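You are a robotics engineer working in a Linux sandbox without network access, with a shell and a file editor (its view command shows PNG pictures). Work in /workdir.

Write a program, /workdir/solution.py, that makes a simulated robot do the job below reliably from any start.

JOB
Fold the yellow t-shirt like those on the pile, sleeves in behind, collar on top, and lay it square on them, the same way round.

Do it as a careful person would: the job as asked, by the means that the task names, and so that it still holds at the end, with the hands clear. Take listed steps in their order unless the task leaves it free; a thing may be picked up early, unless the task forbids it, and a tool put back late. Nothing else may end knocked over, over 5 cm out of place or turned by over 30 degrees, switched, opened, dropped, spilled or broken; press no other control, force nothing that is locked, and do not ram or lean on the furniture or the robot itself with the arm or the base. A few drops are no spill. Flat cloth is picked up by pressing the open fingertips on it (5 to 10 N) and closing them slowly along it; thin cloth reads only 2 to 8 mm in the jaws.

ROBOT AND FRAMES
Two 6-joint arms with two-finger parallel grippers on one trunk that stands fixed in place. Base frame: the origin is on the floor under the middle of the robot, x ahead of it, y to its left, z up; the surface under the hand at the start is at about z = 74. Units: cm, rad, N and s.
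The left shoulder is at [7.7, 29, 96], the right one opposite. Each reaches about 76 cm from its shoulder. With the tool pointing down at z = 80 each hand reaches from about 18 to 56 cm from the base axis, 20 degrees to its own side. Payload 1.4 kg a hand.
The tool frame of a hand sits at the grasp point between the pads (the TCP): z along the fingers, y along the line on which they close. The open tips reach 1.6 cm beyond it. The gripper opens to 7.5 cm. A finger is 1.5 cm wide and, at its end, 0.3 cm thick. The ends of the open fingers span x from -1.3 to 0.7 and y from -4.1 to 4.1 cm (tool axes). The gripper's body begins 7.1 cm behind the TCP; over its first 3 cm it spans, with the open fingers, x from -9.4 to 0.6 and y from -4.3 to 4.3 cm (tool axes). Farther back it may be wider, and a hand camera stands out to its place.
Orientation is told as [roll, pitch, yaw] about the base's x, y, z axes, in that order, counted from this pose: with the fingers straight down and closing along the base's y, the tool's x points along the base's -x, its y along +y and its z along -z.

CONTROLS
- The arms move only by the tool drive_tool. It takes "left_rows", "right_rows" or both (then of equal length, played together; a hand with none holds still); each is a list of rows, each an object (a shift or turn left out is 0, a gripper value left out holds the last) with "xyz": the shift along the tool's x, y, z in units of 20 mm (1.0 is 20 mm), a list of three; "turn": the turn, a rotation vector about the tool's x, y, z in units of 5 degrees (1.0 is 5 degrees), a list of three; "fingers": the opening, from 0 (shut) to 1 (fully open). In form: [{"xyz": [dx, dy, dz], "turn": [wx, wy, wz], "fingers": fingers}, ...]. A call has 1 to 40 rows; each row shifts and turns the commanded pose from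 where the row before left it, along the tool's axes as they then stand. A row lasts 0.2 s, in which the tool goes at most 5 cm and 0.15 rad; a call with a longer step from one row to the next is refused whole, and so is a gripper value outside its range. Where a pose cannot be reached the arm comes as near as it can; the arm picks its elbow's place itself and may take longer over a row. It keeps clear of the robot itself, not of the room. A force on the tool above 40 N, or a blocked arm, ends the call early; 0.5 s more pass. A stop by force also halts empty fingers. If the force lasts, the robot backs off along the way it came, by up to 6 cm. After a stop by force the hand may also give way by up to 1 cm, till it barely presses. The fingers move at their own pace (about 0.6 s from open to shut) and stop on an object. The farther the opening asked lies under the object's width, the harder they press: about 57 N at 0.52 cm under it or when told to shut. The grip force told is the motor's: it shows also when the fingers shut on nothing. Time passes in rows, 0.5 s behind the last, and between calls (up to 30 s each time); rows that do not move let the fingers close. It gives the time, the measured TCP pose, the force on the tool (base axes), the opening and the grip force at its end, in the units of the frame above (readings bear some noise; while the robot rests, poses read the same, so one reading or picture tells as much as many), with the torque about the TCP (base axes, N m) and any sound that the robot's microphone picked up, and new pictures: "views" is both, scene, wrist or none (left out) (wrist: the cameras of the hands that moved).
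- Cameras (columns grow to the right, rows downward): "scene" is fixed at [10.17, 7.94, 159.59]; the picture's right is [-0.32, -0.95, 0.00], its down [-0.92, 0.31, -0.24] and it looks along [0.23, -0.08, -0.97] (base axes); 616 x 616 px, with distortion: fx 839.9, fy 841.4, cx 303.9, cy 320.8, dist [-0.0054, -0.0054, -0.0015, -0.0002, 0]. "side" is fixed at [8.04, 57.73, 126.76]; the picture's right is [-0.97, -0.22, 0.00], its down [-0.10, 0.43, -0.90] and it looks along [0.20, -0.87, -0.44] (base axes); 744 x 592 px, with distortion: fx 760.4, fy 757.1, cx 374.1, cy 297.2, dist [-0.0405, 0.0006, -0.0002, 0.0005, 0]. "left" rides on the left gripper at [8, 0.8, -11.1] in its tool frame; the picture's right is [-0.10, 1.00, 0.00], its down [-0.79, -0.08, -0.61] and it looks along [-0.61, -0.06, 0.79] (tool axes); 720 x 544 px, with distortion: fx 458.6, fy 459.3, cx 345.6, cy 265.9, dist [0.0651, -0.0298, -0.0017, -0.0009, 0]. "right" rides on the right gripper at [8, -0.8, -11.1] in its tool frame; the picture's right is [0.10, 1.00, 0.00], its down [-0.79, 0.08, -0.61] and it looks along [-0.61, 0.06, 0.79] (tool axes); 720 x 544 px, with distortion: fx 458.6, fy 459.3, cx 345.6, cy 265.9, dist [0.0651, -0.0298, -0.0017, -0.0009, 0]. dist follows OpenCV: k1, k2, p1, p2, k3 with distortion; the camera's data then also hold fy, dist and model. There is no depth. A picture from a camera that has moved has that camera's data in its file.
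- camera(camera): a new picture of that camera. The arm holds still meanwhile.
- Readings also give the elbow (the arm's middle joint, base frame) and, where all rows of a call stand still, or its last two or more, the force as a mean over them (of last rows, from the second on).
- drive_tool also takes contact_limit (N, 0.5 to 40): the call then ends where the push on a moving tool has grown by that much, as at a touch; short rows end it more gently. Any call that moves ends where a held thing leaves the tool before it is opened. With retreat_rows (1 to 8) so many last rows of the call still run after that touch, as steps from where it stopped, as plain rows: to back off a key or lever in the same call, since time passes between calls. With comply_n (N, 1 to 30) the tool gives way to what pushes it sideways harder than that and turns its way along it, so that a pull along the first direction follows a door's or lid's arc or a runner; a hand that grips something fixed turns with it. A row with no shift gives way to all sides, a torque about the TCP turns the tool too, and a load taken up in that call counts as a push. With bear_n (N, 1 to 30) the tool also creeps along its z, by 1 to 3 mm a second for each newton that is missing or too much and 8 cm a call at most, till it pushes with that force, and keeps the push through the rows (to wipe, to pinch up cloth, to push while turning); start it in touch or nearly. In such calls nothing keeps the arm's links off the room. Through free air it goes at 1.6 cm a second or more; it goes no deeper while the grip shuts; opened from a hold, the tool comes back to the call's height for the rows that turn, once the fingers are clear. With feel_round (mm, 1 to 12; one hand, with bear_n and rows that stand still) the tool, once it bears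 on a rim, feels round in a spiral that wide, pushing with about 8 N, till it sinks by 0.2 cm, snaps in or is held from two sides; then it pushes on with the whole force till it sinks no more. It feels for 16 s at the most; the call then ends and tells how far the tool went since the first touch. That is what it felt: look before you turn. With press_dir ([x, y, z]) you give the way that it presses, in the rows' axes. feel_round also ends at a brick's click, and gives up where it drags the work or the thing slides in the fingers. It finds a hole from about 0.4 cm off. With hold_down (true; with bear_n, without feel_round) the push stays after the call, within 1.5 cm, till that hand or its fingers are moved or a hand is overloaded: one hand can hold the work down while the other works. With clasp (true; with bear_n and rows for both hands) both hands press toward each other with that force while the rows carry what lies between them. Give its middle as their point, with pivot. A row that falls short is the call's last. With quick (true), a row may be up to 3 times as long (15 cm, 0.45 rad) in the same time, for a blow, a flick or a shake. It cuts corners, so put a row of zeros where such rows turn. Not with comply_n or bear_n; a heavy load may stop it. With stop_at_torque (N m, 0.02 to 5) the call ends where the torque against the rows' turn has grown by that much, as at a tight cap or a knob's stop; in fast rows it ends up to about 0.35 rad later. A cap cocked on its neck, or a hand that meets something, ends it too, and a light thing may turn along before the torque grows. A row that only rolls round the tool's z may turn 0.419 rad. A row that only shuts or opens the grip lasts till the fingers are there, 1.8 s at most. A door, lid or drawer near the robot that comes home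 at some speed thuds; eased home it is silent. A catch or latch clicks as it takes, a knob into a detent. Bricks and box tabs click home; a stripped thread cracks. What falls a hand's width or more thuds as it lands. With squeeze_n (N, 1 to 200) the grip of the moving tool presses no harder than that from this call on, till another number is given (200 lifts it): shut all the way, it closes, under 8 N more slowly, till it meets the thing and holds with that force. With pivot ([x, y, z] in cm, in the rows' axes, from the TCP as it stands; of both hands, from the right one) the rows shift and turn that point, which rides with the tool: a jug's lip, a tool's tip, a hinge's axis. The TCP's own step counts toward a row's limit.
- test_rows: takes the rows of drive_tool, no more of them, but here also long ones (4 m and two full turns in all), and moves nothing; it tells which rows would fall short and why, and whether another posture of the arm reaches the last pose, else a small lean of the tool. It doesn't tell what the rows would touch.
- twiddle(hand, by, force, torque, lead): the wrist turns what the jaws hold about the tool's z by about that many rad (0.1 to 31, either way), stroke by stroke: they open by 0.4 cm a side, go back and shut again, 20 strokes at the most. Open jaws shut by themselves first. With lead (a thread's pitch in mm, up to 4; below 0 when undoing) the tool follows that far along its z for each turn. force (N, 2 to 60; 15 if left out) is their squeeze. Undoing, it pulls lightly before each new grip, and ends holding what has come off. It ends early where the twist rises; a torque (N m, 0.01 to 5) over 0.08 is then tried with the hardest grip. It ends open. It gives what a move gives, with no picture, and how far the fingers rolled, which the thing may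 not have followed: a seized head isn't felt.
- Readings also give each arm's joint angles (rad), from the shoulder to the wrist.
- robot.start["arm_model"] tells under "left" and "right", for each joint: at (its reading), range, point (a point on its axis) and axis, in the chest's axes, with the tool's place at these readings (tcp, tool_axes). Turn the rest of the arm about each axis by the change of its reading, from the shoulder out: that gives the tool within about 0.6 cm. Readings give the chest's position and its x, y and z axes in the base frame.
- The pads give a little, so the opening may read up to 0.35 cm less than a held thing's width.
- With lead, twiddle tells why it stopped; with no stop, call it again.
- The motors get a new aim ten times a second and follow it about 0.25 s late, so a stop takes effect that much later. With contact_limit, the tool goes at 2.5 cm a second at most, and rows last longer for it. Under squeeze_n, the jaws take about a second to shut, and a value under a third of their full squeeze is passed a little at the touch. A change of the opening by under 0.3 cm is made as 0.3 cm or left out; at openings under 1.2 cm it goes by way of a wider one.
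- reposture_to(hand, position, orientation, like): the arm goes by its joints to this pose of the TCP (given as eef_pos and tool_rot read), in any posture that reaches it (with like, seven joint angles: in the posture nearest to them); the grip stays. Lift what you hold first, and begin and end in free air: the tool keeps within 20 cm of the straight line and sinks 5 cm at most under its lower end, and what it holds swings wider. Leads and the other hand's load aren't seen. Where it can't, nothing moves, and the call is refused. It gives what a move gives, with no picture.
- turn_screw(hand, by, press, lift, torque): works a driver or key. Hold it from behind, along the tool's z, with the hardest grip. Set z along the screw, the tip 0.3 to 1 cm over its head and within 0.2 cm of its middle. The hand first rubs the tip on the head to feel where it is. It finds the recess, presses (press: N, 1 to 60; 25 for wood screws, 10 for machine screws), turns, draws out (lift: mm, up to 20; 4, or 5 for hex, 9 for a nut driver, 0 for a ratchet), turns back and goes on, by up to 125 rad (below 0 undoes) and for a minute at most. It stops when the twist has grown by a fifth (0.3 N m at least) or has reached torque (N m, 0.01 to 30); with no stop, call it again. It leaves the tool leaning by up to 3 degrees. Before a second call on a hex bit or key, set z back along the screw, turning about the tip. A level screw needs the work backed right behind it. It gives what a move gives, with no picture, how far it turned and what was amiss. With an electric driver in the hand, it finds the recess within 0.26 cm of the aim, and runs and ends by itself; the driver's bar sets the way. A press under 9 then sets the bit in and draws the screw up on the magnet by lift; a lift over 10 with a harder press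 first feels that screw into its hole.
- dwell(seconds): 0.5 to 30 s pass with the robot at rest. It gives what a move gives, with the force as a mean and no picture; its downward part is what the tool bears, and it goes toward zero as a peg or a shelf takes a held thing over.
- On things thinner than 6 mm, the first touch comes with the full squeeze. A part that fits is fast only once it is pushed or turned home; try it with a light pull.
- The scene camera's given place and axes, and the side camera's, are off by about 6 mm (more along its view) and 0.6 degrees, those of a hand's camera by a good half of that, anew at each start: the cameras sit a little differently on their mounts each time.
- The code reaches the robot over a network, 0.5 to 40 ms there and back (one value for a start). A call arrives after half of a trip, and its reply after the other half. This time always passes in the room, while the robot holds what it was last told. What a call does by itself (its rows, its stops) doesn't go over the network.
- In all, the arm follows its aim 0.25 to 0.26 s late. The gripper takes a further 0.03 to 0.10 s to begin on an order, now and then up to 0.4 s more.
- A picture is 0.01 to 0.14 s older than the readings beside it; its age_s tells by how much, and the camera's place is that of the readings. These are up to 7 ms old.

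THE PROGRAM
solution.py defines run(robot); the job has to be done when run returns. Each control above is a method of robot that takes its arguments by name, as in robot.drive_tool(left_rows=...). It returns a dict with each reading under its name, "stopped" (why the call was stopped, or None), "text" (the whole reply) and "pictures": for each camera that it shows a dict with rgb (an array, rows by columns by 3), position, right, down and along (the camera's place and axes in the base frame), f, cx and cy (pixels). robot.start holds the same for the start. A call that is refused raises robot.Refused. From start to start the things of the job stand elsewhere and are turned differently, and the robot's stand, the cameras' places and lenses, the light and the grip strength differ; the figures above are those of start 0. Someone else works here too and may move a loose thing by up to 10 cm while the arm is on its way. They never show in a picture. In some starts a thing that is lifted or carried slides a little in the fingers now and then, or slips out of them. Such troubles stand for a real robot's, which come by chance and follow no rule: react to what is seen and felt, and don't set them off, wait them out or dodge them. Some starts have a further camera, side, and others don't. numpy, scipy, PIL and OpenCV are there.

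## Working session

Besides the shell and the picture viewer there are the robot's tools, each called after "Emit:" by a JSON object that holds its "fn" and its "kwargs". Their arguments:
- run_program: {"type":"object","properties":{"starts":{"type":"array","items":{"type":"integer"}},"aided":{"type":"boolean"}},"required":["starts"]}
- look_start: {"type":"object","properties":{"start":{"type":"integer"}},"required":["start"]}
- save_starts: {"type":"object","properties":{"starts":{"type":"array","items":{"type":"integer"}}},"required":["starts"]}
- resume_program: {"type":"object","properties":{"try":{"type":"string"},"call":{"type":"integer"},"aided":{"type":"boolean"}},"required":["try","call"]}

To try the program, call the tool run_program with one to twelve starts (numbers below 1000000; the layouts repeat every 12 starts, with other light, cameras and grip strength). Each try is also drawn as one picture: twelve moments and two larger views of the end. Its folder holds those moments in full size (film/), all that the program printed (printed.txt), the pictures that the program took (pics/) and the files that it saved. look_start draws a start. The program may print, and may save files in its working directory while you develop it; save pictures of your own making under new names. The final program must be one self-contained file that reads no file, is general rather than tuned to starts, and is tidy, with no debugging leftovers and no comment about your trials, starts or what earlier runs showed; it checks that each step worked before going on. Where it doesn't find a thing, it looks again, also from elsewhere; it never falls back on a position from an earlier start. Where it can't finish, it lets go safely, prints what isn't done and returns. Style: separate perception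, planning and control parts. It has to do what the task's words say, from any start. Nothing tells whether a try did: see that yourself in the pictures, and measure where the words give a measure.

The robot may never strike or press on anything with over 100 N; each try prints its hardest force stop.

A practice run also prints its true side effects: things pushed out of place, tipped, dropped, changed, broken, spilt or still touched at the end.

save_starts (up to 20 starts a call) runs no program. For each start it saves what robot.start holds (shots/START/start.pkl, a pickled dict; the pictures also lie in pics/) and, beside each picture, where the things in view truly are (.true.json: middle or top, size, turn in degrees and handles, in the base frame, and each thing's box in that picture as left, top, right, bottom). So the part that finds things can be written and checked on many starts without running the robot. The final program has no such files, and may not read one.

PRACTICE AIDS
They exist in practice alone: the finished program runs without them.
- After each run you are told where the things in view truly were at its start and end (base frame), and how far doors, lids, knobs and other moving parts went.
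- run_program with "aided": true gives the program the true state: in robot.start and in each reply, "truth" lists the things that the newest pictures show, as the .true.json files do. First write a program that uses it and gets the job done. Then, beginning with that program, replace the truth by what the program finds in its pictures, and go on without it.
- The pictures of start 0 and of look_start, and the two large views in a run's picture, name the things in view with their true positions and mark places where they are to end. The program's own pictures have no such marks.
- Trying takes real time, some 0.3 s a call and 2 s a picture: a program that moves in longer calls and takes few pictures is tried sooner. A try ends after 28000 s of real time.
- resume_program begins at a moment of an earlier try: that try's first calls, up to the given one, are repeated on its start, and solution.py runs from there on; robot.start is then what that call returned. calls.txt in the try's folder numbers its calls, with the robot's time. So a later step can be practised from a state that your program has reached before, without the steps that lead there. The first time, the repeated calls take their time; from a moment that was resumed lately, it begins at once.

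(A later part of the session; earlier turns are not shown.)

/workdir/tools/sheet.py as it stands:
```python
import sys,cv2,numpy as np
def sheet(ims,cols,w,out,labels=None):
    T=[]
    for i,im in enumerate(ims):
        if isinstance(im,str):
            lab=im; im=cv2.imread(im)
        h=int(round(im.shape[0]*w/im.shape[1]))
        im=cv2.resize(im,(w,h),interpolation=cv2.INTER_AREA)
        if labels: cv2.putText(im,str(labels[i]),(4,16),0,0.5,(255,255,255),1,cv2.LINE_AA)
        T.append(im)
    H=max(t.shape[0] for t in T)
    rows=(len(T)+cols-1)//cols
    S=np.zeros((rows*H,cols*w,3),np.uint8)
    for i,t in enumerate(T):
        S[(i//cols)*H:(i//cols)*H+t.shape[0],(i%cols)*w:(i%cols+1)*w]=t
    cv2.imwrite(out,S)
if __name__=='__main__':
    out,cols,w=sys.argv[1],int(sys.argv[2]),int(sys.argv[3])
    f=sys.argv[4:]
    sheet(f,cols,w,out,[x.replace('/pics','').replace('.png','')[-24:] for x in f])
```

```bash
cd /workdir; cat exp/common.py; for i in 2 10 11 12 13 14 15; do echo "### e$i"; cat exp/e$i.py; done; cat tools/build.py tools/show.sh tools/pics.sh tools/pick.py tools/tops.py dev/reach.py dev/fake.py
```

```text
def setup(robot):
    S=start_of(robot); models={h:ArmModel(S,h) for h in HANDS}; room=Room(); pl=MotionPlanner(models,room); cal=Calibration(models)
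    A=Arms(robot,pl,cal); E=Eyes(A,room); Hd=Hands(A,E)
    st=resume(A)
    if st:
        room.seen=st['seen']; room.update(); return A,E,Hd,room
    for k,p in S['pictures'].items(): room.add(View(k,p))
    room.update()
    c=np.array(truth(A)['centre'][:2]); views=E.calibrate(c)
    for h in HANDS[::-1]: views.append(E.look(h,above([42,38*SIDE[h]],0),45,(0.5*SIDE[h],0,0)))
    room.seen[:]=False
    for v in views: room.add(v)
    room.update(); save_state(errors=cal.errors,seen=room.seen)
    cv2.imwrite('room.png',cv2.resize(np.dstack([(room.heights-74)*3,room.margin*10+50,room.seen[1]*255]).clip(0,255).astype(np.uint8)[::-1,::-1],None,fx=3,fy=3,interpolation=0))
    return A,E,Hd,room
def near_x(room,y):
    xs=np.arange(24,50.); return xs[np.argmax(room.clearance(np.c_[xs,xs*0+y])>3)]
def stretch(A,maxgap=50,limit=7):
    for k in range(4):
        a,b=A.told['left'][0],A.told['right'][0]; u=unit(a-b); d=(maxgap-length(a-b))/2
        if d<0.3: break
        t=A.shift({'left':u*d,'right':-u*d},speed=0.5,contact_limit=limit)
        T=(A.force('right')-A.force('left'))@u/2; log('  tension',round(T,1))
        if not t or T>6: break
    A.shift({'left':-u*0.5,'right':u*0.5}); g=length(A.told['left'][0]-A.told['right'][0]); log('  GAP',round(g,1)); return g
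def side(A):
    try: A.robot.camera(camera='side')
    except Exception: pass
def run(robot):
    import traceback
    try: main(robot)
    except Exception: log(traceback.format_exc()[-900:]); print('EXC')
def tip_pinch(top,d,inset=1.5,opening=4.0,origin=None):
    o=top.grid.outline(top.cloth); d=unit(d); p=o[(o@d).argmax()]
    P=top.grid.points()[top.cloth]; n=unit(p-P[length(P-p)<3.5].mean(0))
    return Pinch(p-3.2*n,n,4.2,0.5)
def two_lay(A,Hd,top,pin,centre,xn,height,far=None,maxgap=50):
    Hd.pinch(top,pin)
    yaw={h:yaw_and_lean(A.told[h][1])[0] for h in HANDS}; u=A.told['left'][0]-A.told['right'][0]; g=length(u); tw=wrap(np.pi/2-heading(u))
    def at(x,z,g): return {h:Goal(above([x,centre+SIDE[h]*g/2],z),yaw=yaw[h]+tw) for h in HANDS}
    def go(*w,**k): A.move({h:[q[h] for q in w] for h in HANDS},**k)
    far=far or xn+height-6
    go({h:Goal(A.told[h][0]+4*UP,yaw=yaw[h]) for h in HANDS},at(far-4,height,g-2))
    if min(A.opening(h) for h in HANDS)<0.05: log('  MISSED')
    g=stretch(A,maxgap); side(A)
    go(at(far,height-1,g),at(xn+3,4,g),at(xn,1.2,g)); Hd.release(HANDS)

def corner(top,layout,point,inward,inset=1.5,opening=4.0,radius=5.0):
    p=layout.place(point); out=unit(layout.place(point+0.5*inward)-layout.place(point+1.5*inward))
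    o=top.outline; near=length(o-p)<max(radius,length(o-p).min()+1); o=o[near]; q=o[(o@out-0.15*length(o-p)).argmax()]
    return Pinch(q-inset*out,out,inset+1.3)
HEM_IN=unit([1,-1]); CUFF_IN=unit([-0.16,-0.99])
def side_pinches(A,top,lay,s,**k):
    m=np.array([1,s]); P=[corner(top,lay,Shirt.HEM*m,HEM_IN*m,**k),corner(top,lay,Shirt.CUFF*m,CUFF_IN*m,**k)]
    opts=[dict(zip(H,P)) for H in (HANDS,HANDS[::-1])]
    return min(opts,key=lambda o:A.planner.pinch_axes(o)[1])
def yaws(A,H): return {h:yaw_and_lean(A.told[h][1])[0] for h in H}
def follow(A,lay,ways,yaw,**k):
    A.move({h:[Goal(above(lay.to_table(p[:2]),p[2]),yaw=yaw[h]) for p in np.array(w,float)] for h,w in ways.items()},**k)
def arc(p,q,rise,z0,z1,n=6):
    t=np.linspace(0,np.pi,n+1)[1:]; f=(1-np.cos(t))/2
    return np.c_[np.asarray(p)+f[:,None]*(np.asarray(q)-p),z0+(z1-z0)*f+rise*np.sin(t)]
def steps(A,lay,ways,yaw,**k):
    for i in range(len(next(iter(ways.values())))):
        follow(A,lay,{h:w[i:i+1] for h,w in ways.items()},yaw,**k); A.view('scene'); tlog(A)
def stretch(A,maxgap,step=1.0,lag=1.5):
    while True:
        a,b=A.told['left'][0],A.told['right'][0]; u=unit(a-b); g=length(A.tip('left')-A.tip('right'))
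        log('  gap',round(length(a-b),1),round(g,1))
        if length(a-b)-g>lag or length(a-b)>maxgap: return length(a-b)
        A.shift({'left':u*step,'right':-u*step})

def edge_pinch(top,lay,point,inward,bite=2.5):
    out=-unit(lay.to_table(point+inward)-lay.to_table(point)); p=lay.to_table(point)
    ts=np.arange(-5,5,0.1); d=top.grid.sample(top.depth,p+ts[:,None]*out); t=ts[np.argmax(d<0)] if (d<0).any() else 0
    return Pinch(p+(t-bite)*out,out,bite+1.3)
def assign(A,P):
    return min((dict(zip(H,P)) for H in (HANDS,HANDS[::-1])),key=lambda o:A.planner.pinch_axes(o)[1])
def first_hang(A,Hd,top,lay,yc,flap=3.4,xh=62,lean=0):
    s=max((1,-1),key=lambda s:lay.place(Shirt.CUFF*[1,s])[0])
    e=[lay.to_shirt(edge_pinch(top,lay,np.array([u,14.*s]),np.array([0,-s]),0).place)[1]*s for u in (3,16)]; log('  side at',e)
    pin=assign(A,[edge_pinch(top,lay,np.array([0,(e[0]-flap)*s]),np.array([1.,0])),edge_pinch(top,lay,np.array([34.4,(e[1]-flap)*s]),np.array([-1.,0]))]); hem,sh=pin
    for p in pin.values(): p.lean=(lean,0)
    Hd.pinch(top,pin); yaw=yaws(A,pin); g=length(pin[hem].place-pin[sh].place); log('  g',g)
    tw=wrap(np.pi/2*SIDE[sh]-lay.turn); yaw={h:y+tw for h,y in yaw.items()}
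    def go(*w,lean=None,**k): A.move({h:[Goal(above([x,yc+SIDE[h]*g/2],z),yaw=yaw[h],lean=lean) for x,z in w] for h in HANDS},**k)
    A.shift({h:4*UP for h in pin}); go((xh-8,37),(xh,37),speed=3); g=stretch(A,g+6,step=0.6,lag=0.9)-0.9
    return go,pin
def first_fold(A,Hd,top,lay,x0,yc,flap=4.2):
    go,pin=first_hang(A,Hd,top,lay,yc,flap=flap,xh=x0+36)
    go((x0+36,32),(x0+6,3.5),(x0,2.0),speed=3); Hd.release(pin)
def far_fold(A,Hd,top,lay,width=17.0):
    s=max((1,-1),key=lambda s:lay.place(Shirt.CUFF*[1,s])[0]); pin=side_pinches(A,top,lay,s,inset=2.4); Hd.pinch(top,pin); hem,cuff=pin
    L=lay.to_shirt(top.points); near=[np.percentile(s*L[abs(L[:,0]-u)<3,1],0.5) for u in (4,26)]; log('  near',near)
    yaw=yaws(A,pin); P={h:lay.to_shirt(p.place) for h,p in pin.items()}; log(P); A.view('scene'); tlog(A)
    M={h:np.array([p[0],(2*(n+width)+a)*s-p[1]]) for (h,p),a,n in zip(P.items(),(-0.5,1.0),near)}; log(M)
    ways={hem:arc(P[hem],M[hem],2.5,1,2.0),cuff:arc(P[cuff],M[cuff],8,1,3.0)}
    A.move({h:[Goal(above(lay.to_table(p[:2]),p[2]),yaw=yaw[h],lean=np.array([0.6,0])) for p in w] for h,w in ways.items()},speed=2.5); A.view('scene'); side(A); tlog(A); Hd.release(pin)
def half_one(A,Hd,top,lay,hand):
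    L=lay.to_shirt(top.points); m=L[L[:,0]<6]; lo,hi=np.percentile(m[:,1],[1,99]); m=L[abs(L[:,0]-28)<3]; v1=np.mean(np.percentile(m[:,1],[1,99])); end=np.percentile(L[abs(L[:,1]-v1)<2,0],99.5); log('  strip',lo,hi,v1,end)
    pin={hand:edge_pinch(top,lay,np.array([0,(lo+hi)/2]),np.array([1.,0]))}; Hd.pinch(top,pin)
    p=lay.to_shirt(pin[hand].place); follow(A,lay,{hand:arc(p,(end-3.5,v1),12,1,3.0,n=8)},yaws(A,pin),speed=2.5); A.view('scene'); side(A); Hd.release(pin)
def carry(A,Hd,top,d,pile,c):
    L=(top.points-top.centre)@np.array([d,left_of(d)]).T; v=np.mean(np.percentile(L[:,1],[1,99])); u0,u1=np.percentile(L[abs(L[:,1]-v)<2,0],[0.5,99.5]); log('  packet',u1-u0,np.ptp(np.percentile(L[:,1],[1,99])))
    p=Pinch(top.centre+(u1-3.3)*d+v*left_of(d),d,4.6,1.0); Hd.pinch(top,{'right':p}); n=u1-u0-3.3
    yaw=yaws(A,['right'])['right']; y2=yaw+wrap(c-heading(-d)); C=direction(c); foot=pile-(u1-u0)/2*C
    A.move({'right':[Goal(above(p.place-d*n*(1-np.cos(t)),1+n*np.sin(t)),yaw=yaw) for t in (0.4,0.8,1.2,1.57)]+[Goal(above(p.place-d*n,n+12),yaw=yaw)]},speed=2.5); A.view('scene'); side(A); tlog(A)
    A.move({'right':[Goal(above(foot+C,n+12),yaw=y2)]},speed=2.5); A.view('scene'); side(A); tlog(A)
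    A.move({'right':[Goal(above(foot+C*(1+(n-1)*np.cos(t)),7+n*np.sin(t)*(1-0.12*np.sin(2*t))),yaw=y2) for t in (1.57,1.2,0.8)]},speed=2); A.view('scene'); side(A); tlog(A)
    A.move({'right':[Goal(above(foot+C*n,8.5),yaw=y2)]},speed=2); A.view('scene'); side(A); tlog(A); log(np.degrees([y2,yaw_and_lean(A.told['right'][1])[0]]))
    Hd.release(['right'])
class Hold:
    def __init__(s,A,Hd,top,pin):
        Hd.pinch(top,pin); s.A=A; s.yaw=yaws(A,HANDS); d=pin['left'].place-pin['right'].place; s.g=length(d); s.line=heading(d); s.mid=(pin['left'].place+pin['right'].place)/2; s.h=s.line-np.pi/2
        log('  HOLD',round(s.g,1),[A.opening(h) for h in HANDS])
    def lane(s,origin,h=0.): s.mid=np.array(origin,float); s.h=h; return s
    def go(s,*w,speed=2.5):
        F=direction(s.h); tw=wrap(s.h+np.pi/2-s.line)
        s.A.move({h:[Goal(above(s.mid+q[0]*F+SIDE[h]*s.g/2*left_of(F),q[1]),yaw=s.yaw[h]+tw,lean=F*q[2] if len(q)>2 else None) for q in w] for h in HANDS},speed=speed)
        log('  lean',[np.degrees(yaw_and_lean(s.A.told[h][1])[1]) for h in HANDS])
    def stretch(s): s.g=stretch(s.A,s.g+6,step=0.6,lag=0.9)-1.2
def snap(A): A.view('scene'); side(A); tlog(A)
def fold_pinches(A,top,lay,s,inset):
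    e=[lay.to_shirt(edge_pinch(top,lay,np.array([u,9.*s]),np.array([0,-s]),0).place)[1]*s for u in (3,29)]; log('  side at',e)
    return assign(A,[edge_pinch(top,lay,np.array([0,(e[0]-inset)*s]),np.array([1.,0])),edge_pinch(top,lay,np.array([35,(e[1]-inset)*s]),np.array([-1.,0]))])
def u_lay(H,L,ex,dx=1.0,end=0.):
    """lane heading = final travel; L = hanging length to the side seam"""
    z=L-ex; r=-(L-ex)-1
    H.go((-6,12),(r+22,L+12),speed=3); H.stretch()
    H.go((r+24,L+9),(r+18,L-7),(r+6,L-7),(r,z),(r+1,z-1),(r+6+dx,z-6),(r+10+dx,z-10),(end,2.5)); snap(H.A)
def edges(top,lay):
    L=lay.to_shirt(top.points); log('  edges',[np.percentile(L[abs(L[:,0]-u)<1.5,1],[0.3,99.7]).round(1).tolist() for u in (3,11,19,28)],np.percentile(L[:,0],[0.2,99.8]))
def flick(A,hands,d,by=5.0,opening=3.5,drop=0.):
    d=np.r_[d,0]; T={}
    for h in hands:
        p,R=A.told[h]; T[h]=[(p+d*opening/2*k,R,opening/JAW*k) for k in (0.5,1,1)]+[(p+d*(opening/2+by*k)-drop*UP*min(1,2*k),R,None) for k in (0.25,0.5,0.75,1)]+[(p+d*(opening/2+by)+UP*k,R,None) for k in (2,4,6)]
    A.play(T)
def know_pile(room,x,y,c):
    class P:
        height=6.5
        def corners(s,m): C=direction(c); return np.array([[x,y]+a*(10+m)*C+b*(9+m)*left_of(C) for a,b in((1,1),(1,-1),(-1,-1),(-1,1))])
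    room.pile=P(); room.update()
STRIP=np.array([[-np.pi/2,8.5],[np.pi/2,8.5]])
def drag(A,Hd,top,lay,centre,turn,z=2.0,vs=(0,0)):
    pin=assign(A,[edge_pinch(top,lay,np.array([0,vs[0]]),np.array([1.,0]),2.5),edge_pinch(top,lay,np.array([36,vs[1]]),np.array([-1.,0]),2.5)])
    Hd.pinch(top,pin); log('  w',[A.opening(h) for h in HANDS]); P={h:lay.to_shirt(p.place) for h,p in pin.items()}; yaw=yaws(A,HANDS); d=wrap(turn-lay.turn)
    ls=[Layout(lay.middle+(np.array(centre)-lay.middle)*t,lay.turn+d*t,lay.folds) for t in np.linspace(0,1,5)]
    A.move({h:[Goal(above(l.to_table(P[h]),z),yaw=yaw[h]+l.turn-lay.turn) for l in ls] for h in HANDS},speed=2); Hd.release(HANDS); return ls[-1]
def end_pinches(A,top,lay,u,inward,vs,bite,height=0.8):
    pin=assign(A,[edge_pinch(top,lay,np.array([u,v]),np.array([inward,0.]),bite) for v in vs])
    for p in pin.values(): p.height=height
    return pin
def extent(top,lay):
    L=lay.to_shirt(top.points); r=np.percentile(L,[0.3,99.7],axis=0).T; log('  extent',r,r[:,1]-r[:,0]); return r
def place(A,Hd,H,n,pile,c,size=19.9,hp=6.1):
    """n: from the grip to the fold"""
    H.go(*[(-n*(1-np.cos(t))+1,1+n*np.sin(t)) for t in (0.35,0.75,1.15,1.57)],(-n,n+hp+4)); snap(A)
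    H.lane(np.array(pile)-size/2*direction(c),c); H.go((0.5,n+hp+4)); snap(A)
    H.go((1,n+hp-0.5),*[(n*np.cos(t),hp+0.5+(n-1)*np.sin(t)) for t in (1.2,0.85)],speed=2); snap(A)
    H.go((n*0.88,hp+7),(n,hp+2.2),speed=2); snap(A); log([A.opening(h) for h in HANDS]); Hd.release(HANDS)
def variant(first): return int(os.path.basename(os.getcwd())[:3])-first
### e2
def main(robot):
    A,E,Hd,room=setup(robot); yc=13.; xn=near_x(room,yc); log('near',xn)
    top=E.survey(2.0); P=top.grid.points(); cl=top.cloth(); c=P[cl].mean(0); o=top.grid.outline(cl)
    pin=tip_pinch(top,o[length(o-c).argmax()]-c); pin.height=2.0
    near=np.array([xn+3,-3.]); D=direction(0.9)
    for k in range(4):
        h=min(HANDS,key=lambda h:A.planner.pinch_axes({h:pin})[1]-0.3*SIDE[h])
        Hd.pinch(top,{h:pin}); far=near+D*(44 if h=='left' else 34)
        A.move({h:[Goal(A.told[h][0]+12*UP),Goal(above(far,46)),Goal(above(near+3*D,4)),Goal(above(near,1.5))]}); Hd.release([h])
        top=E.survey(); pin=tip_pinch(top,D); back=tip_pinch(top,-D); L=length(pin.place-back.place); log('  LENGTH',round(L,1))
        if L>39 and k>0: break
    two_lay(A,Hd,top,{'left':pin,'right':back},yc+2,xn+1,36,far=xn+32)
    top=E.survey(); apex=tip_pinch(top,[1,0]); ends={h:tip_pinch(top,[-0.3,SIDE[h]]) for h in HANDS}
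    h=min(HANDS,key=lambda h:length(ends[h].place-apex.place)); log('  hem at',h)
    two_lay(A,Hd,top,{h:ends[h],OTHER[h]:apex},yc,xn,44,maxgap=40)
    top=E.survey()
    two_lay(A,Hd,top,{h:tip_pinch(top,[1,0.8*SIDE[h]]) for h in HANDS},yc,xn,44,maxgap=40)
    E.survey()
### e10
def main(robot):
    A,E,Hd,room=setup(robot); R=Recogniser(); know_pile(room,31.5,-24.2,0.07)
    top=E.survey(); lay=R.layout(top); log(lay); s=1
    e=14.3; pin=assign(A,[edge_pinch(top,lay,np.array([0,e-4.4]),np.array([1.,0])),edge_pinch(top,lay,np.array([34.6,e-4.4]),np.array([-1.,0]))])
    H=Hold(A,Hd,top,pin); H.go((-2,8),(0,37),speed=3); H.stretch(); H.lane((35,16.5),-0.436)
    H.go((31,37),(33,32),(6,3.5),(0,2.0),speed=3); Hd.release(HANDS)
    top=E.survey(); lay=R.layout(top); log(lay); edges(top,lay)
    s=max((1,-1),key=lambda s:lay.place(Shirt.CUFF*[1,s])[0]); n=left_of(lay.axis)*s
    pin=assign(A,[edge_pinch(top,lay,np.array([2.,14*s]),np.array([0,-s]),2.0),edge_pinch(top,lay,np.array([23.5,20*s]),np.array([0,-s]),2.0)]); hem,cuff=pin
    Hd.pinch(top,pin); L=lay.to_shirt(top.points); near=[np.percentile(s*L[abs(L[:,0]-u)<3,1],0.5) for u in (4,26)]; log('  near',near)
    yaw=yaws(A,pin); P={h:lay.to_shirt(p.place) for h,p in pin.items()}; log(P)
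    M={h:np.array([p[0],(2*(k+17.5)+a)*s-p[1]]) for (h,p),a,k in zip(P.items(),(-1.5,0.0),near)}; log(M)
    ways={hem:arc(P[hem],M[hem],2.5,1,2.0),cuff:arc(P[cuff],M[cuff],7,1,2.5)}
    A.move({h:[Goal(above(lay.to_table(p[:2]),p[2]),yaw=yaw[h],lean=n*0.9) for p in w] for h,w in ways.items()},speed=2.5); snap(A)
    log('  lean',[np.degrees(yaw_and_lean(A.told[h][1])[1]) for h in HANDS]); flick(A,HANDS,-n,3.5)
    top=E.survey(); lay=Layout(lay.middle,lay.turn,np.array([[-np.pi/2,8.5],[np.pi/2,8.5]])).fitted(top); log(lay); edges(top,lay); side(A)
### e11
def main(robot):
    A,E,Hd,room=setup(robot); know_pile(room,31.5,-24.2,0.07)
    top=E.survey(); lay=Layout(np.array([39.2,13.7]),4.275,STRIP).fitted(top); log(lay); edges(top,lay)
    lay=drag(A,Hd,top,lay,(41.5,4),np.radians(200))
    top=E.survey(); lay=lay.fitted(top); log(lay); edges(top,lay); side(A)
### e12
def main(robot):
    A,E,Hd,room=setup(robot); know_pile(room,31.5,-24.2,0.07)
    top=E.survey(); lay=Layout(np.array([41.5,5]),3.525,STRIP).fitted(top); log(lay); edges(top,lay)
    pin=end_pinches(A,top,lay,35.5,-1,(-5.8,7.2),3.0)
    H=Hold(A,Hd,top,pin); snap(A)
    n=np.mean([lay.to_shirt(p.place)[0] for p in pin.values()]); log(n); D=n-1.5
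    H.go((2,5),(7,11),(D/2-1,14.5)); snap(A)
    H.go((D-8,11),(D-2,6),(D,3)); snap(A)
    log([A.opening(h) for h in HANDS]); Hd.release(HANDS)
    top=E.survey(); extent(top,lay); side(A)
### e13
def main(robot):
    A,E,Hd,room=setup(robot); know_pile(room,31.5,-24.2,0.07)
    top=E.survey(); lay=Layout(np.array([41.7,4.7]),3.535,STRIP); r=extent(top,lay)
    pin=assign(A,[Pinch(lay.to_table(np.array([u,v])),-lay.axis,5.5,0.8) for u,v in ((2.8,-7.5),(1.5,5.0))])
    H=Hold(A,Hd,top,pin); snap(A)
    place(A,Hd,H,r[0,1]-0.8,(31.5,-24.2),0.07)
    top=E.survey(7); side(A)
### e14
def main(robot):
    A,E,Hd,room=setup(robot); R=Recogniser(); know_pile(room,31.5,-24.2,0.07); V=variant(46); log('VARIANT',V)
    top=E.survey(); lay=R.layout(top); log(lay); edges(top,lay)
    s=max((1,-1),key=lambda s:lay.place(Shirt.CUFF*[1,s])[0]); n=left_of(lay.axis)*s
    if V in (0,2): b=1.3 if V==0 else 2.0; P=[edge_pinch(top,lay,np.array([2.,14*s]),np.array([0,-s]),b),edge_pinch(top,lay,np.array([23.5,20*s]),np.array([0,-s]),b)]
    else: P=[edge_pinch(top,lay,np.array([0,12.3*s]),np.array([1.,0]),2.0),edge_pinch(top,lay,np.array([27.5,19.0*s]),unit([-1,-0.3*s]),2.0)]
    pin=assign(A,P); hem,cuff=pin
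    Hd.pinch(top,pin); log('  w',[A.opening(h) for h in HANDS]); L=lay.to_shirt(top.points); near=[np.percentile(s*L[abs(L[:,0]-u)<3,1],0.5) for u in (4,26)]; log('  near',near)
    yaw=yaws(A,pin); P={h:lay.to_shirt(p.place) for h,p in pin.items()}; log(P)
    M={h:np.array([p[0],(2*(k+17.5)+a)*s-p[1]]) for (h,p),a,k in zip(P.items(),(-1.5,0.0),near)}; log(M)
    ways={hem:arc(P[hem],M[hem],3,1,1.2),cuff:arc(P[cuff],M[cuff],7,1,1.8)}
    A.move({h:[Goal(above(lay.to_table(p[:2]),p[2]),yaw=yaw[h],lean=n*1.2) for p in w] for h,w in ways.items()},speed=2.5); snap(A)
    log('  lean',[np.degrees(yaw_and_lean(A.told[h][1])[1]) for h in HANDS])
    if V==2: flick(A,HANDS,-n,4.5,2.0,0.3)
    else: Hd.release(HANDS)
    top=E.survey(); lay=Layout(lay.middle,lay.turn,STRIP).fitted(top); log(lay); edges(top,lay); side(A)
### e15
def main(robot):
    A,E,Hd,room=setup(robot); R=Recogniser(); know_pile(room,31.5,-24.2,0.07)
    top=E.survey(); lay=R.layout(top); s=max((1,-1),key=lambda s:lay.place(Shirt.CUFF*[1,s])[0]); k=0
    for P in ([edge_pinch(top,lay,np.array([2.,14*s]),np.array([0,-s]),2),edge_pinch(top,lay,np.array([23.5,20*s]),np.array([0,-s]),2)],
              [edge_pinch(top,lay,np.array([0,12.3*s]),np.array([1.,0]),2.0),edge_pinch(top,lay,np.array([27.5,19.0*s]),unit([-1,-0.3*s]),2.0)],
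              [edge_pinch(top,lay,np.array([0,-6.*s]),np.array([1.,0]),2.0),edge_pinch(top,lay,np.array([35,-4.0*s]),unit([-1,0]),2.0)]):
        pin=assign(A,P); Hd.aim(top,pin)
        A.shift({h:-2*UP for h in pin},fingers={h:0.45 for h in pin})
        for h,p in pin.items():
            for stage in (0,1):
                if stage:
                    tip,axes=A.told[h]; A.play({h:[(tip,axes,None)]*12},bear_n=3,press_dir=(axes.T@-UP).tolist())
                v=A.view(h); tip,axes=A.pose(h); w=A.opening(h)/2
                log('  ',h,stage,tip,top.offset(v,p.place,9,3.5)); 
                overlay(v,above(top.outline,0.3),f'o{k:02d}.jpg',[tip+axes[:,1]*w,tip-axes[:,1]*w]); k+=1
        A.shift({h:5*UP for h in pin})
"""build.py dev [exp.py] | final"""
import sys,glob,re
src=''.join(open(f).read() for f in sorted(glob.glob('/workdir/src/*.py')))
if sys.argv[1]=='final':
    src=''.join(l for l in src.splitlines(True) if not l.rstrip().endswith('# DEV'))
    open('/workdir/solution.py','w').write(src)
else:
    src="import sys; sys.path.insert(0,'/workdir/dev')\nfrom devtools import *\n"+src
    open('/workdir/dev/lib.py','w').write(src)
    if len(sys.argv)>2: src+='\n\n'+open('/workdir/exp/common.py').read()+open(sys.argv[2]).read()
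    if sys.argv[1]=='dev': open('/workdir/solution.py','w').write(src)
#!/bin/bash
# show the last run's log (short) and surveys
cd /workdir; d=$(ls -d runs/* | tail -1); date; echo $d; grep -v "${G:-^  close\|^  fill\|^  T }" $d/log.txt | cut -c1-${N:-190} | tail -${L:-60}; W=${W:-450} S=${S:-60} python3 tools/tops.py $(basename $d | cut -c1-3)
#!/bin/bash
# last N scene and side pictures of the last run
cd /workdir; d=$(ls -d runs/* | tail -1); python3 tools/sheet.py v/b.jpg $1 ${2:-320} $(ls $d/pics/*scene.png | tail -$1) $(ls $d/pics/*side.png 2>/dev/null | tail -$1)
"""pick.py cols width size run_start:no ..."""
import sys,glob; sys.path.insert(0,'/workdir/tools')
from tops import *
T=[];L=[]
for a in sys.argv[4:]:
    r,k=a.split(':'); r=r if '_' in r else r+'_start*'; r=r.replace('_','_start') if 'start' not in r else r
    o,lab=render(glob.glob(f'/workdir/runs/{r}/top{int(k):02d}.pkl')[0],float(sys.argv[3])); T.append(o); L.append(a+' '+lab)
sheet(T,int(sys.argv[1]),int(sys.argv[2]),'/workdir/v/a.jpg',L)
"""tops.py run [starts] : sheet of surveys, one row per start"""
import sys,glob,pickle,cv2,numpy as np,re,os
sys.path.insert(0,'/workdir/tools'); from sheet import sheet
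def render(f,size=62,marks=True,res=0.15):
    d=pickle.load(open(f,'rb')); im=d['colours']; st=d['step']; n=int(size/st)
    c=np.argwhere(d['classes']==3); ctr=(c.min(0)+c.max(0))//2 if len(c) else np.array(im.shape[:2])//2
    P=np.pad(im,((n,n),(n,n),(0,0))); lo=ctr-n//2; o=P[lo[0]+n:lo[0]+2*n,lo[1]+n:lo[1]+2*n][::-1,::-1,::-1].copy(); low=d['low']+lo*st
    o=np.clip(o*(150/max(np.percentile(o[...,2],90),60)),0,255).astype(np.uint8)
    px=lambda p:(int(n-1-(p[1]-low[1])/st),int(n-1-(p[0]-low[0])/st))
    for v in range(-60,100,10):
        cv2.putText(o,str(v),(px([0,v])[0]-8,n-3),0,0.35,(255,255,255)); cv2.putText(o,str(v),(0,px([v,0])[1]+3),0,0.35,(255,255,255))
    y=[t for t in (d['truth'] or []) if 'yellow' in t['name']]; lab=''
    if y and marks:
        for p,col in zip(y[0]['own_corners']+[y[0]['neck']],[(0,0,255)]*2+[(255,0,0)]*2+[(255,255,255)]): cv2.circle(o,px(p),4,col,1 if p[2]<74.35 else 2)
        lab=str(y[0]['lies_open'])
    for p in d.get('marks',[]): cv2.drawMarker(o,px(p),(255,0,255),cv2.MARKER_CROSS,10,2)
    return o,lab
if __name__=='__main__':
    run=sys.argv[1]; w=int(os.environ.get('W',250)); size=float(os.environ.get('S',56)); sel=os.environ.get('K')
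    dirs=sorted(glob.glob(f'/workdir/runs/{run}_start*'),key=lambda d:int(d.split('start')[-1]))
    if len(sys.argv)>2: dirs=[d for d in dirs if d.split('start')[-1] in sys.argv[2:]]
    rows=[eval(f"sorted(glob.glob(d+'/top*.pkl'))[{sel or ':'}]") for d in dirs]; m=max(map(len,rows)); T=[];L=[]
    cols=int(os.environ.get('C',0))
    for d,r in zip(dirs,rows):
        for k in range(len(r) if cols else m):
            if k<len(r): o,lab=render(r[k],size); T.append(o); L.append(d.split('start')[-1]+':'+r[k][-6:-4]+' '+lab)
            else: T.append(np.zeros((9,9,3),np.uint8)); L.append('')
    sheet(T,cols or m,w,'/workdir/v/a.jpg',L)
import sys;sys.path.insert(0,'/workdir/dev')
from lib import *
PILES={0:(37.9,-35.3,-109),1:(33.9,-22,-93),2:(31.5,-24.2,-86),3:(40.1,-31.5,-122),4:(36.3,-36.4,-85),5:(29.7,-39.1,-88),6:(50,-23.7,-111),7:(32.5,-25.4,-91),8:(47.6,-25.7,-97),9:(43.4,-25.6,-90),10:(51.7,-7.2,-61),11:(59.1,-8.7,-27)}
def make(n):
    S=pickle.load(open(f'/workdir/shots/{n}/start.pkl','rb')); M={h:ArmModel(S,h) for h in HANDS}; room=Room(); room.heights=np.full(room.GRID.shape,TABLE_Z); room.margin=room.heights*0+9
    x,y,t=PILES[n]; c=np.radians(t+90); C=direction(c); P=np.array([x,y]); room.heights[room.GRID.fill(np.array([P+a*11*C+b*10*left_of(C) for a,b in((1,1),(1,-1),(-1,-1),(-1,1))]))]=TABLE_Z+6
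    return MotionPlanner(M,room),P,c,C
if __name__=='__main__':
  pl,*_=make(0); print(pl.arms['left'].links,pl.arms['left'].wrist)
  for h in (8.5,15,23):
    print(h,[ (r,round(float(pl.violation('left',above(pl.arms['left'].base+r*direction(-0.9),h),pl.axes_of('left',above(pl.arms['left'].base+r*direction(-0.9),h),pl.POSTURES)).min()),1)) for r in (70,71,72,73,74,75,76)])
  for n in range(12):
    pl,P,c,C=make(n); o=f'{n:2d}'
    for s,z in ((-8,8.5),(-7,21),(0,8.5),(4,8.5),(7.5,8.5),(9,22)):
        tips={h:above(P+s*C+SIDE[h]*6.3*left_of(C),z) for h in HANDS}; opt={}
        for h in HANDS:
            ax=pl.axes_of(h,tips[h],pl.POSTURES); cl=ax[:,:,1]
            cost=5*pl.violation(h,tips[h],ax)+2*(cl[:,:2]@C)**2+0.3*(1+ax[:,2,2])+0.5*(ax[:,:2,2]@C)**2; k=cost.argsort()[:150]; opt[h]=(ax[k],cost[k],pl.balls(h,tips[h],ax[k]),pl.violation(h,tips[h],ax[k]))
        r=ArmModel.BALLS[:,4]; ap=cdist(opt['left'][2].reshape(-1,3),opt['right'][2].reshape(-1,3)).reshape(150,len(r),150,len(r)); ap=(ap-r-r[:,None,None]).min((1,3))
        cost=opt['left'][1][:,None]+opt['right'][1]+5*np.maximum(3.5-ap,0); i,j=np.unravel_index(cost.argmin(),cost.shape)
        f=lambda a:f"{np.degrees(np.arccos(-a[2,2])):2.0f}/{np.degrees(np.arcsin(abs(a[:2,1]@C))):2.0f}"
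        o+=f" | v{opt['left'][3][i]+opt['right'][3][j]+max(3.5-ap[i,j],0):3.1f} L{f(opt['left'][0][i])} R{f(opt['right'][0][j])}"
    print(o)
"""A stand-in robot that only follows rows, to catch errors before a run."""
import sys,os,pickle,json,glob,numpy as np,time
from scipy.spatial.transform import Rotation as R
FD=np.diag([-1.,1,-1])
class Fake:
    class Refused(Exception): pass
    def __init__(s,n):
        s.start=pickle.load(open(f'/workdir/shots/{n}/start.pkl','rb')); s.r={k:v for k,v in s.start.items() if k not in('pictures','arm_model')}
        d=json.load(open(f'/workdir/shots/{n}/pics/000_scene.true.json')); s.start['truth']=s.r['truth']=d if isinstance(d,list) else d['things']; s.r['stopped']=None
        s.p0={h:s.pose(h) for h in('left','right')}
        from cam import Cam; import cv2
        s.world=None
        for k in ('side','left','right','scene'):
            im=Cam(s.start['pictures'][k]).ortho(74,0,100,-70,70,0.1); hsv=cv2.cvtColor(im,cv2.COLOR_RGB2HSV); ok=(hsv[...,1]>45)&(hsv[...,2]>30)
            if s.world is None: s.world=im*0+np.uint8([75,100,85]); s.world[850:]=50; s.world[:150]=150
            s.world[ok]=im[ok]
    def pose(s,h): return np.array(s.r[h+'_eef_pos']),R.from_euler('xyz',s.r[h+'_tool_rot']).as_matrix()@FD
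    def drive_tool(s,**k):
        s.r['stopped']=None
        for h in('left','right'):
            p,a=s.pose(h)
            for row in k.get(h+'_rows',[]):
                assert np.linalg.norm(row['xyz'])*2<=5*(3 if k.get('quick') else 1) and np.linalg.norm(row['turn'])*0.0873<=0.15*(3 if k.get('quick') else 1),row
                p=p+a@np.array(row['xyz'])*2; a=a@R.from_rotvec(np.radians(5)*np.array(row['turn'])).as_matrix()
                if 'fingers' in row: s.r[h+'_gripper_width']=max(0.3,7.5*row['fingers'])
                if 'contact_limit' in k and ((p+1.6*a[:,2])[2]<74.1 or len(k)>2 and np.linalg.norm(p-s.pose('left' if h=='right' else 'right')[0])>25): s.r['stopped']='as much as was asked'; break
            if 'bear_n' in k and h+'_rows' in k: p[2]=74.2-1.6*a[2,2]
            s.r[h+'_eef_pos']=p.tolist(); s.r[h+'_tool_rot']=R.from_matrix(a@FD).as_euler('xyz').tolist()
        s.r['time_s']=round(s.r['time_s']+0.5+0.2*max(len(k.get(h+'_rows',[])) for h in('left','right')),1)
        return dict(s.r)
    def test_rows(s,**k): return {'text':'every row is in reach'}
    def camera(s,camera):
        from cam import Cam; import cv2
        pic=dict(s.start['pictures'][camera])
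        if camera in s.p0:
            (p0,a0),(p,a)=s.p0[camera],s.pose(camera); T=a@a0.T
            pic['position']=p+T@(pic['position']-p0)
            for k in('right','down','along'): pic[k]=T@pic[k]
        c=Cam(pic); h,w=c.rgb.shape[:2]; uv=np.stack(np.meshgrid(np.arange(w),np.arange(h)),-1).astype(float); P=c.onplane(uv,74)
        pic['rgb']=cv2.remap(s.world,((70-P[...,1])/.1).astype(np.float32),((100-P[...,0])/.1).astype(np.float32),cv2.INTER_LINEAR)
        return {'pictures':{camera:pic},'truth':s.r['truth']}
if __name__=='__main__':
    sys.path[:0]=['/workdir','/workdir/dev']; n=int(sys.argv[1]); d=f'/tmp/fake_start{n}'; os.system(f'rm -rf {d}; mkdir {d}'); os.chdir(d)
    import solution; t=time.time(); solution.run(Fake(n)); print('done',time.time()-t)
```

View /workdir/start0/pics/000_scene.png

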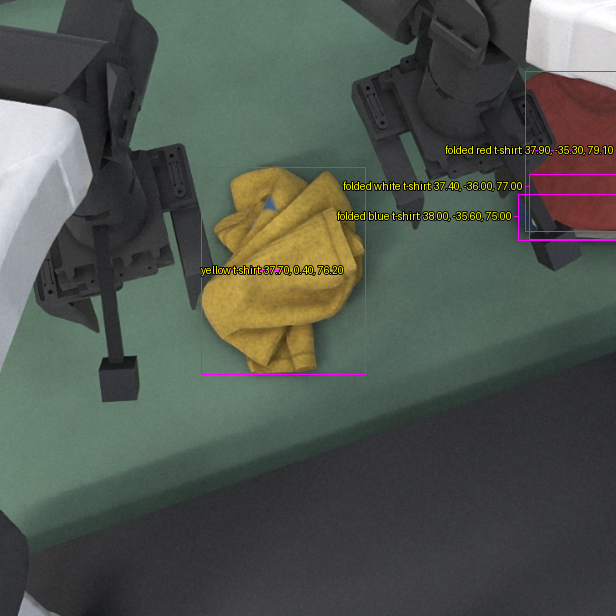

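```bash
cd /workdir; python3 tools/sheet.py v/a.jpg 4 380 $(for i in 0 1 2 3 4 5 6 7 8 9 10 11; do echo shots/$i/pics/000_scene.png; done); cat shots/2/pics/000_scene.true.json | head -c 2500; ls runs | tr '\n' ' '
```

```text
{"time_s": 0.0, "things": [{"name": "yellow t-shirt", "centre": [36.7, 1.5, 76.2], "corners": [[25.2, 4.6, 75.0], [38.4, -7.5, 76.6], [47.6, 2.0, 74.9], [32.8, 11.5, 75.3]], "top_z": 80.1, "own_corners": [[32.2, -4.2, 75.7], [31.8, -1.0, 74.1], [37.6, -1.3, 74.1], [29.4, 10.5, 74.1]], "lies_open": 0.23, "neck": [39.8, 3.7, 74.4], "box": [301, 201, 523, 370]}, {"name": "folded red t-shirt", "centre": [31.5, -24.2, 79.1], "size": [18.0, 19.9, 2.0], "yaw": -86.0, "tilt": 0, "foot_top_z": [78.1, 80.1], "box": [387, 442, 513, 641]}, {"name": "folded white t-shirt", "centre": [31.4, -24.6, 77.0], "size": [18.0, 19.9, 2.0], "yaw": -85.0, "tilt": 0, "foot_top_z": [75.8, 78.3], "box": [387, 532, 445, 641]}, {"name": "folded blue t-shirt", "centre": [32.0, -24.2, 75.0], "size": [18.0, 19.9, 2.0], "yaw": -88.0, "tilt": 0, "foot_top_z": [73.7, 76.2], "box": [387, 440, 498, 524]}]}002_start0 003_start0 004_start0 005_start0 006_start0 007_start0 008_start0 009_start0 010_start0 011_start0 012_start1 012_start2 012_start3 012_start8 013_start0 014_start0 014_start1 014_start2 014_start3 014_start4 014_start5 014_start6 014_start7 015_start0 015_start1 015_start3 018_start0 018_start1 018_start2 018_start3 018_start4 018_start5 018_start6 018_start7 018_start8 018_start9 019_start0 019_start1 019_start2 019_start3 019_start4 019_start5 019_start6 019_start7 019_start8 019_start9 020_start2 021_start2 022_start2 023_start2 024_start2 025_start2 026_start2 027_start2 028_start2 029_start2 030_start2 031_start2 032_start2 033_start2 034_start2 035_start2 036_start2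 037_start2 038_start2 039_start2 040_start2 041_start2 042_start2 043_start2 044_start2 045_start2 046_start2 047_start2 048_start2 049_start2 
```

View /workdir/v/a.jpg

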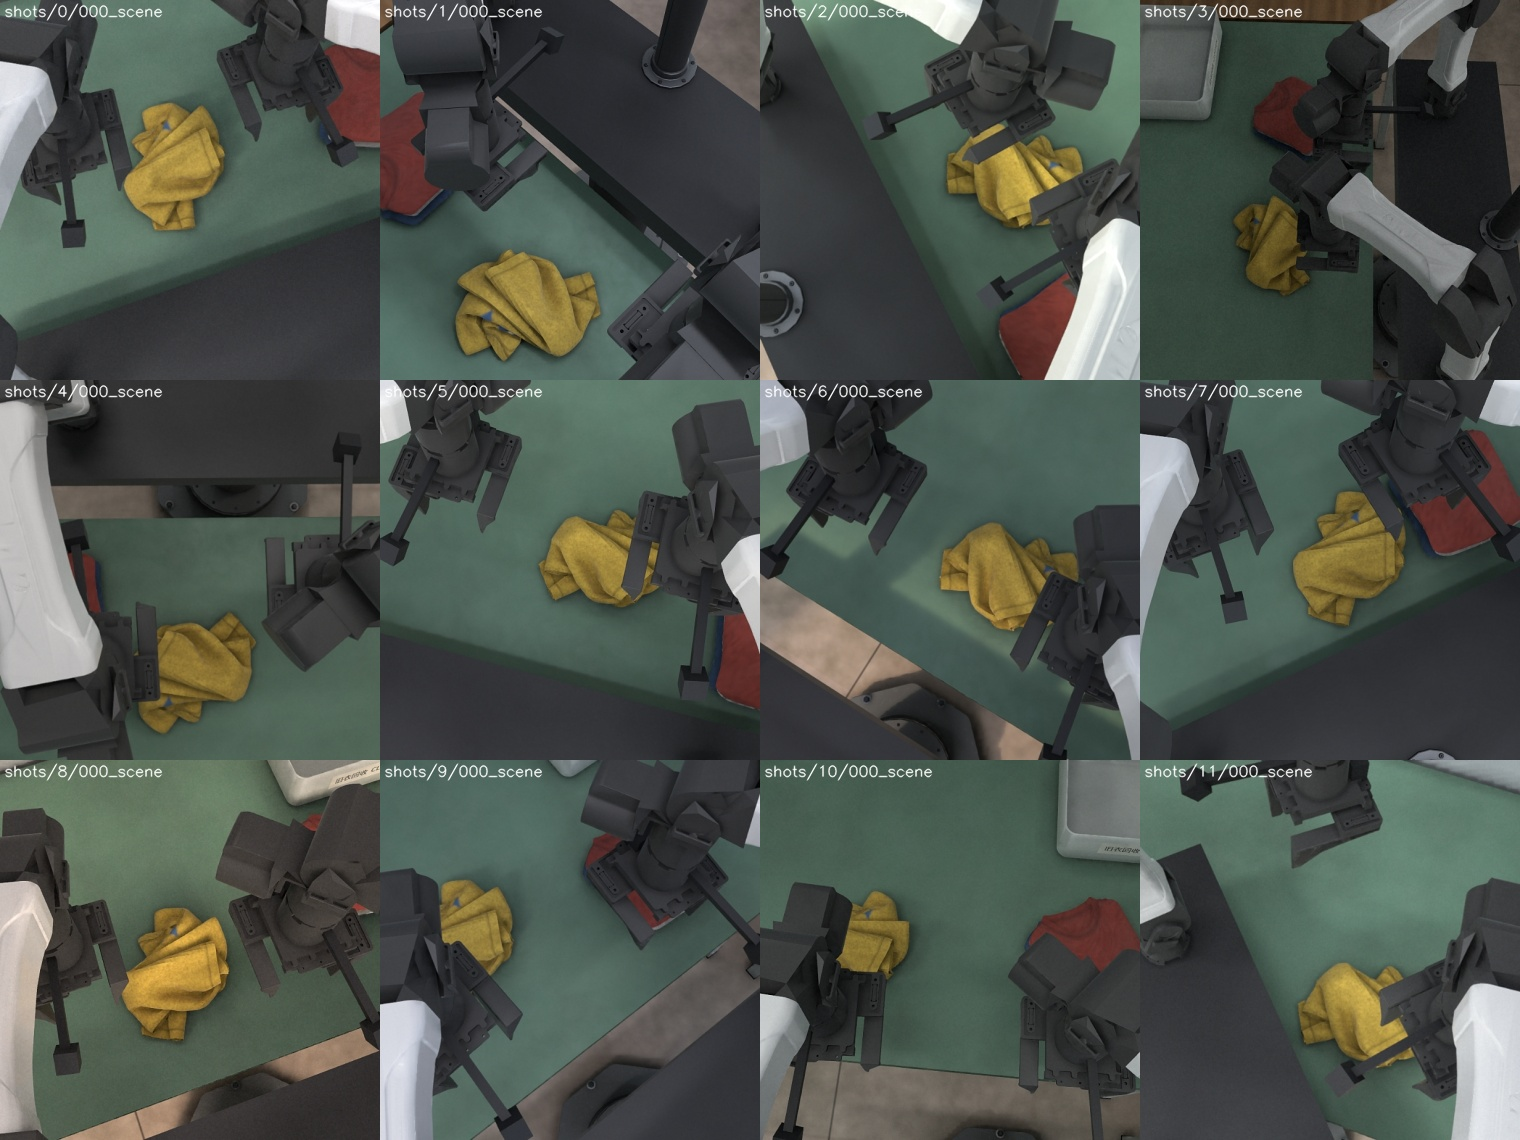

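```bash
cd /workdir; ls runs/019_start2; W=190 S=62 python3 tools/tops.py 019
```

```text
calls.txt
cmd.jsonl
film
film.png
log.txt
pics
printed.txt
room.png
solution.py
state.pkl
top01.pkl
top02.pkl
top03.pkl
top04.pkl
top05.pkl
top06.pkl
```

View /workdir/v/a.jpg

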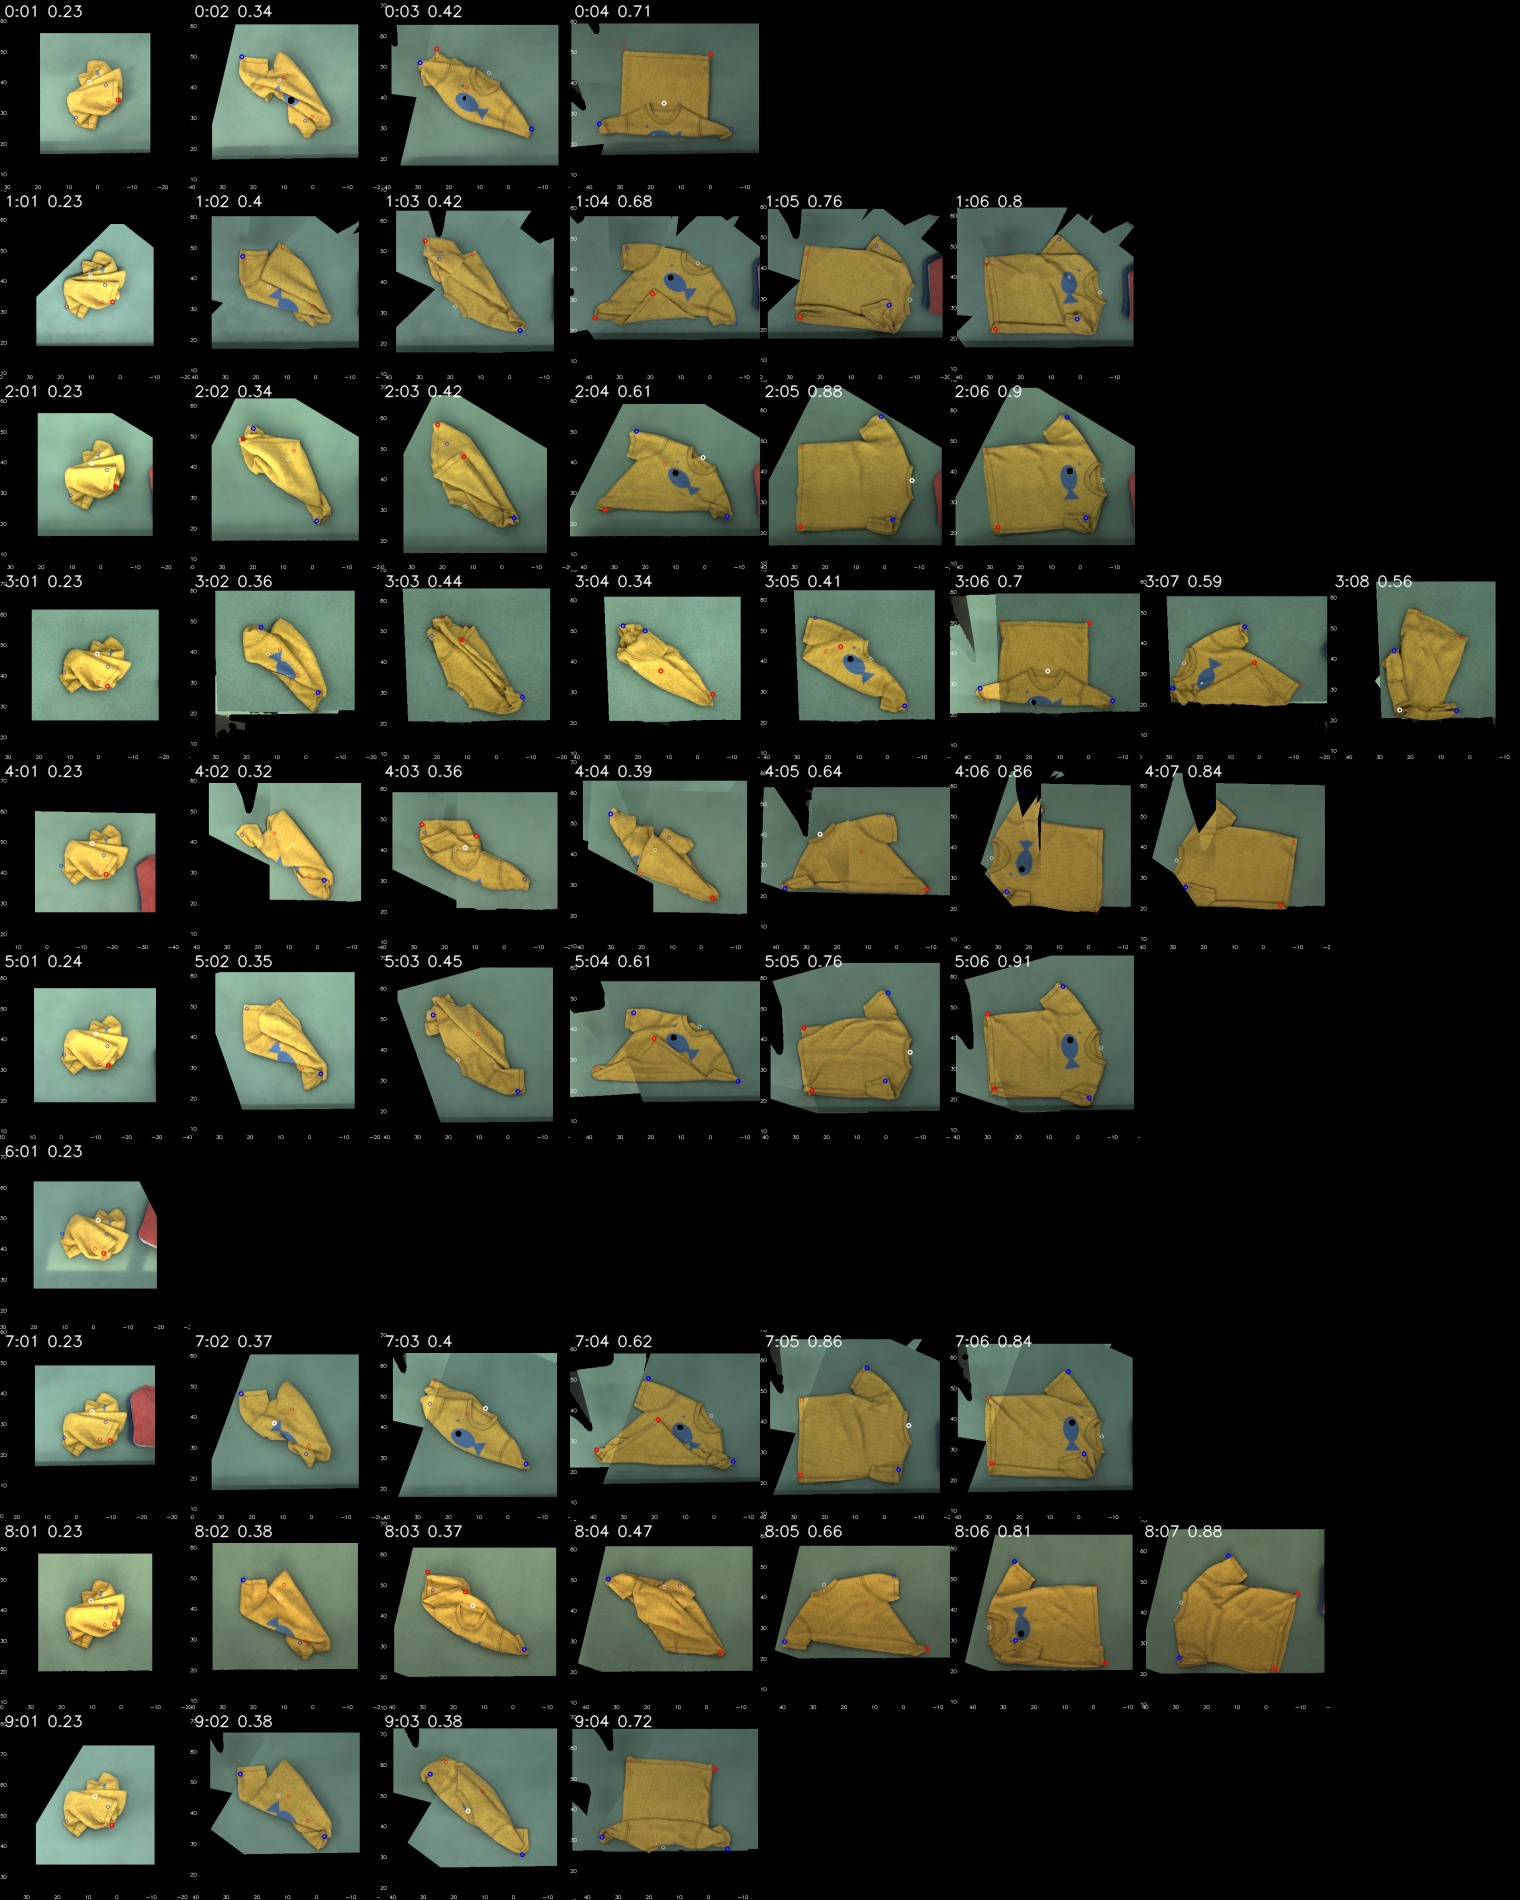

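```bash
cd /workdir; for s in 0 1 2 3 4 5 6 7 8 9; do ls runs/019_start$s/pics/*right.png | sed -n 7p; done > /tmp/l; cat /tmp/l | head -3; python3 tools/sheet.py v/a.jpg 4 470 $(cat /tmp/l); python3 tools/sheet.py v/b.jpg 5 300 runs/019_start*/room.png
```

```text
runs/019_start0/pics/042_right.png
runs/019_start1/pics/042_right.png
runs/019_start2/pics/044_right.png
```

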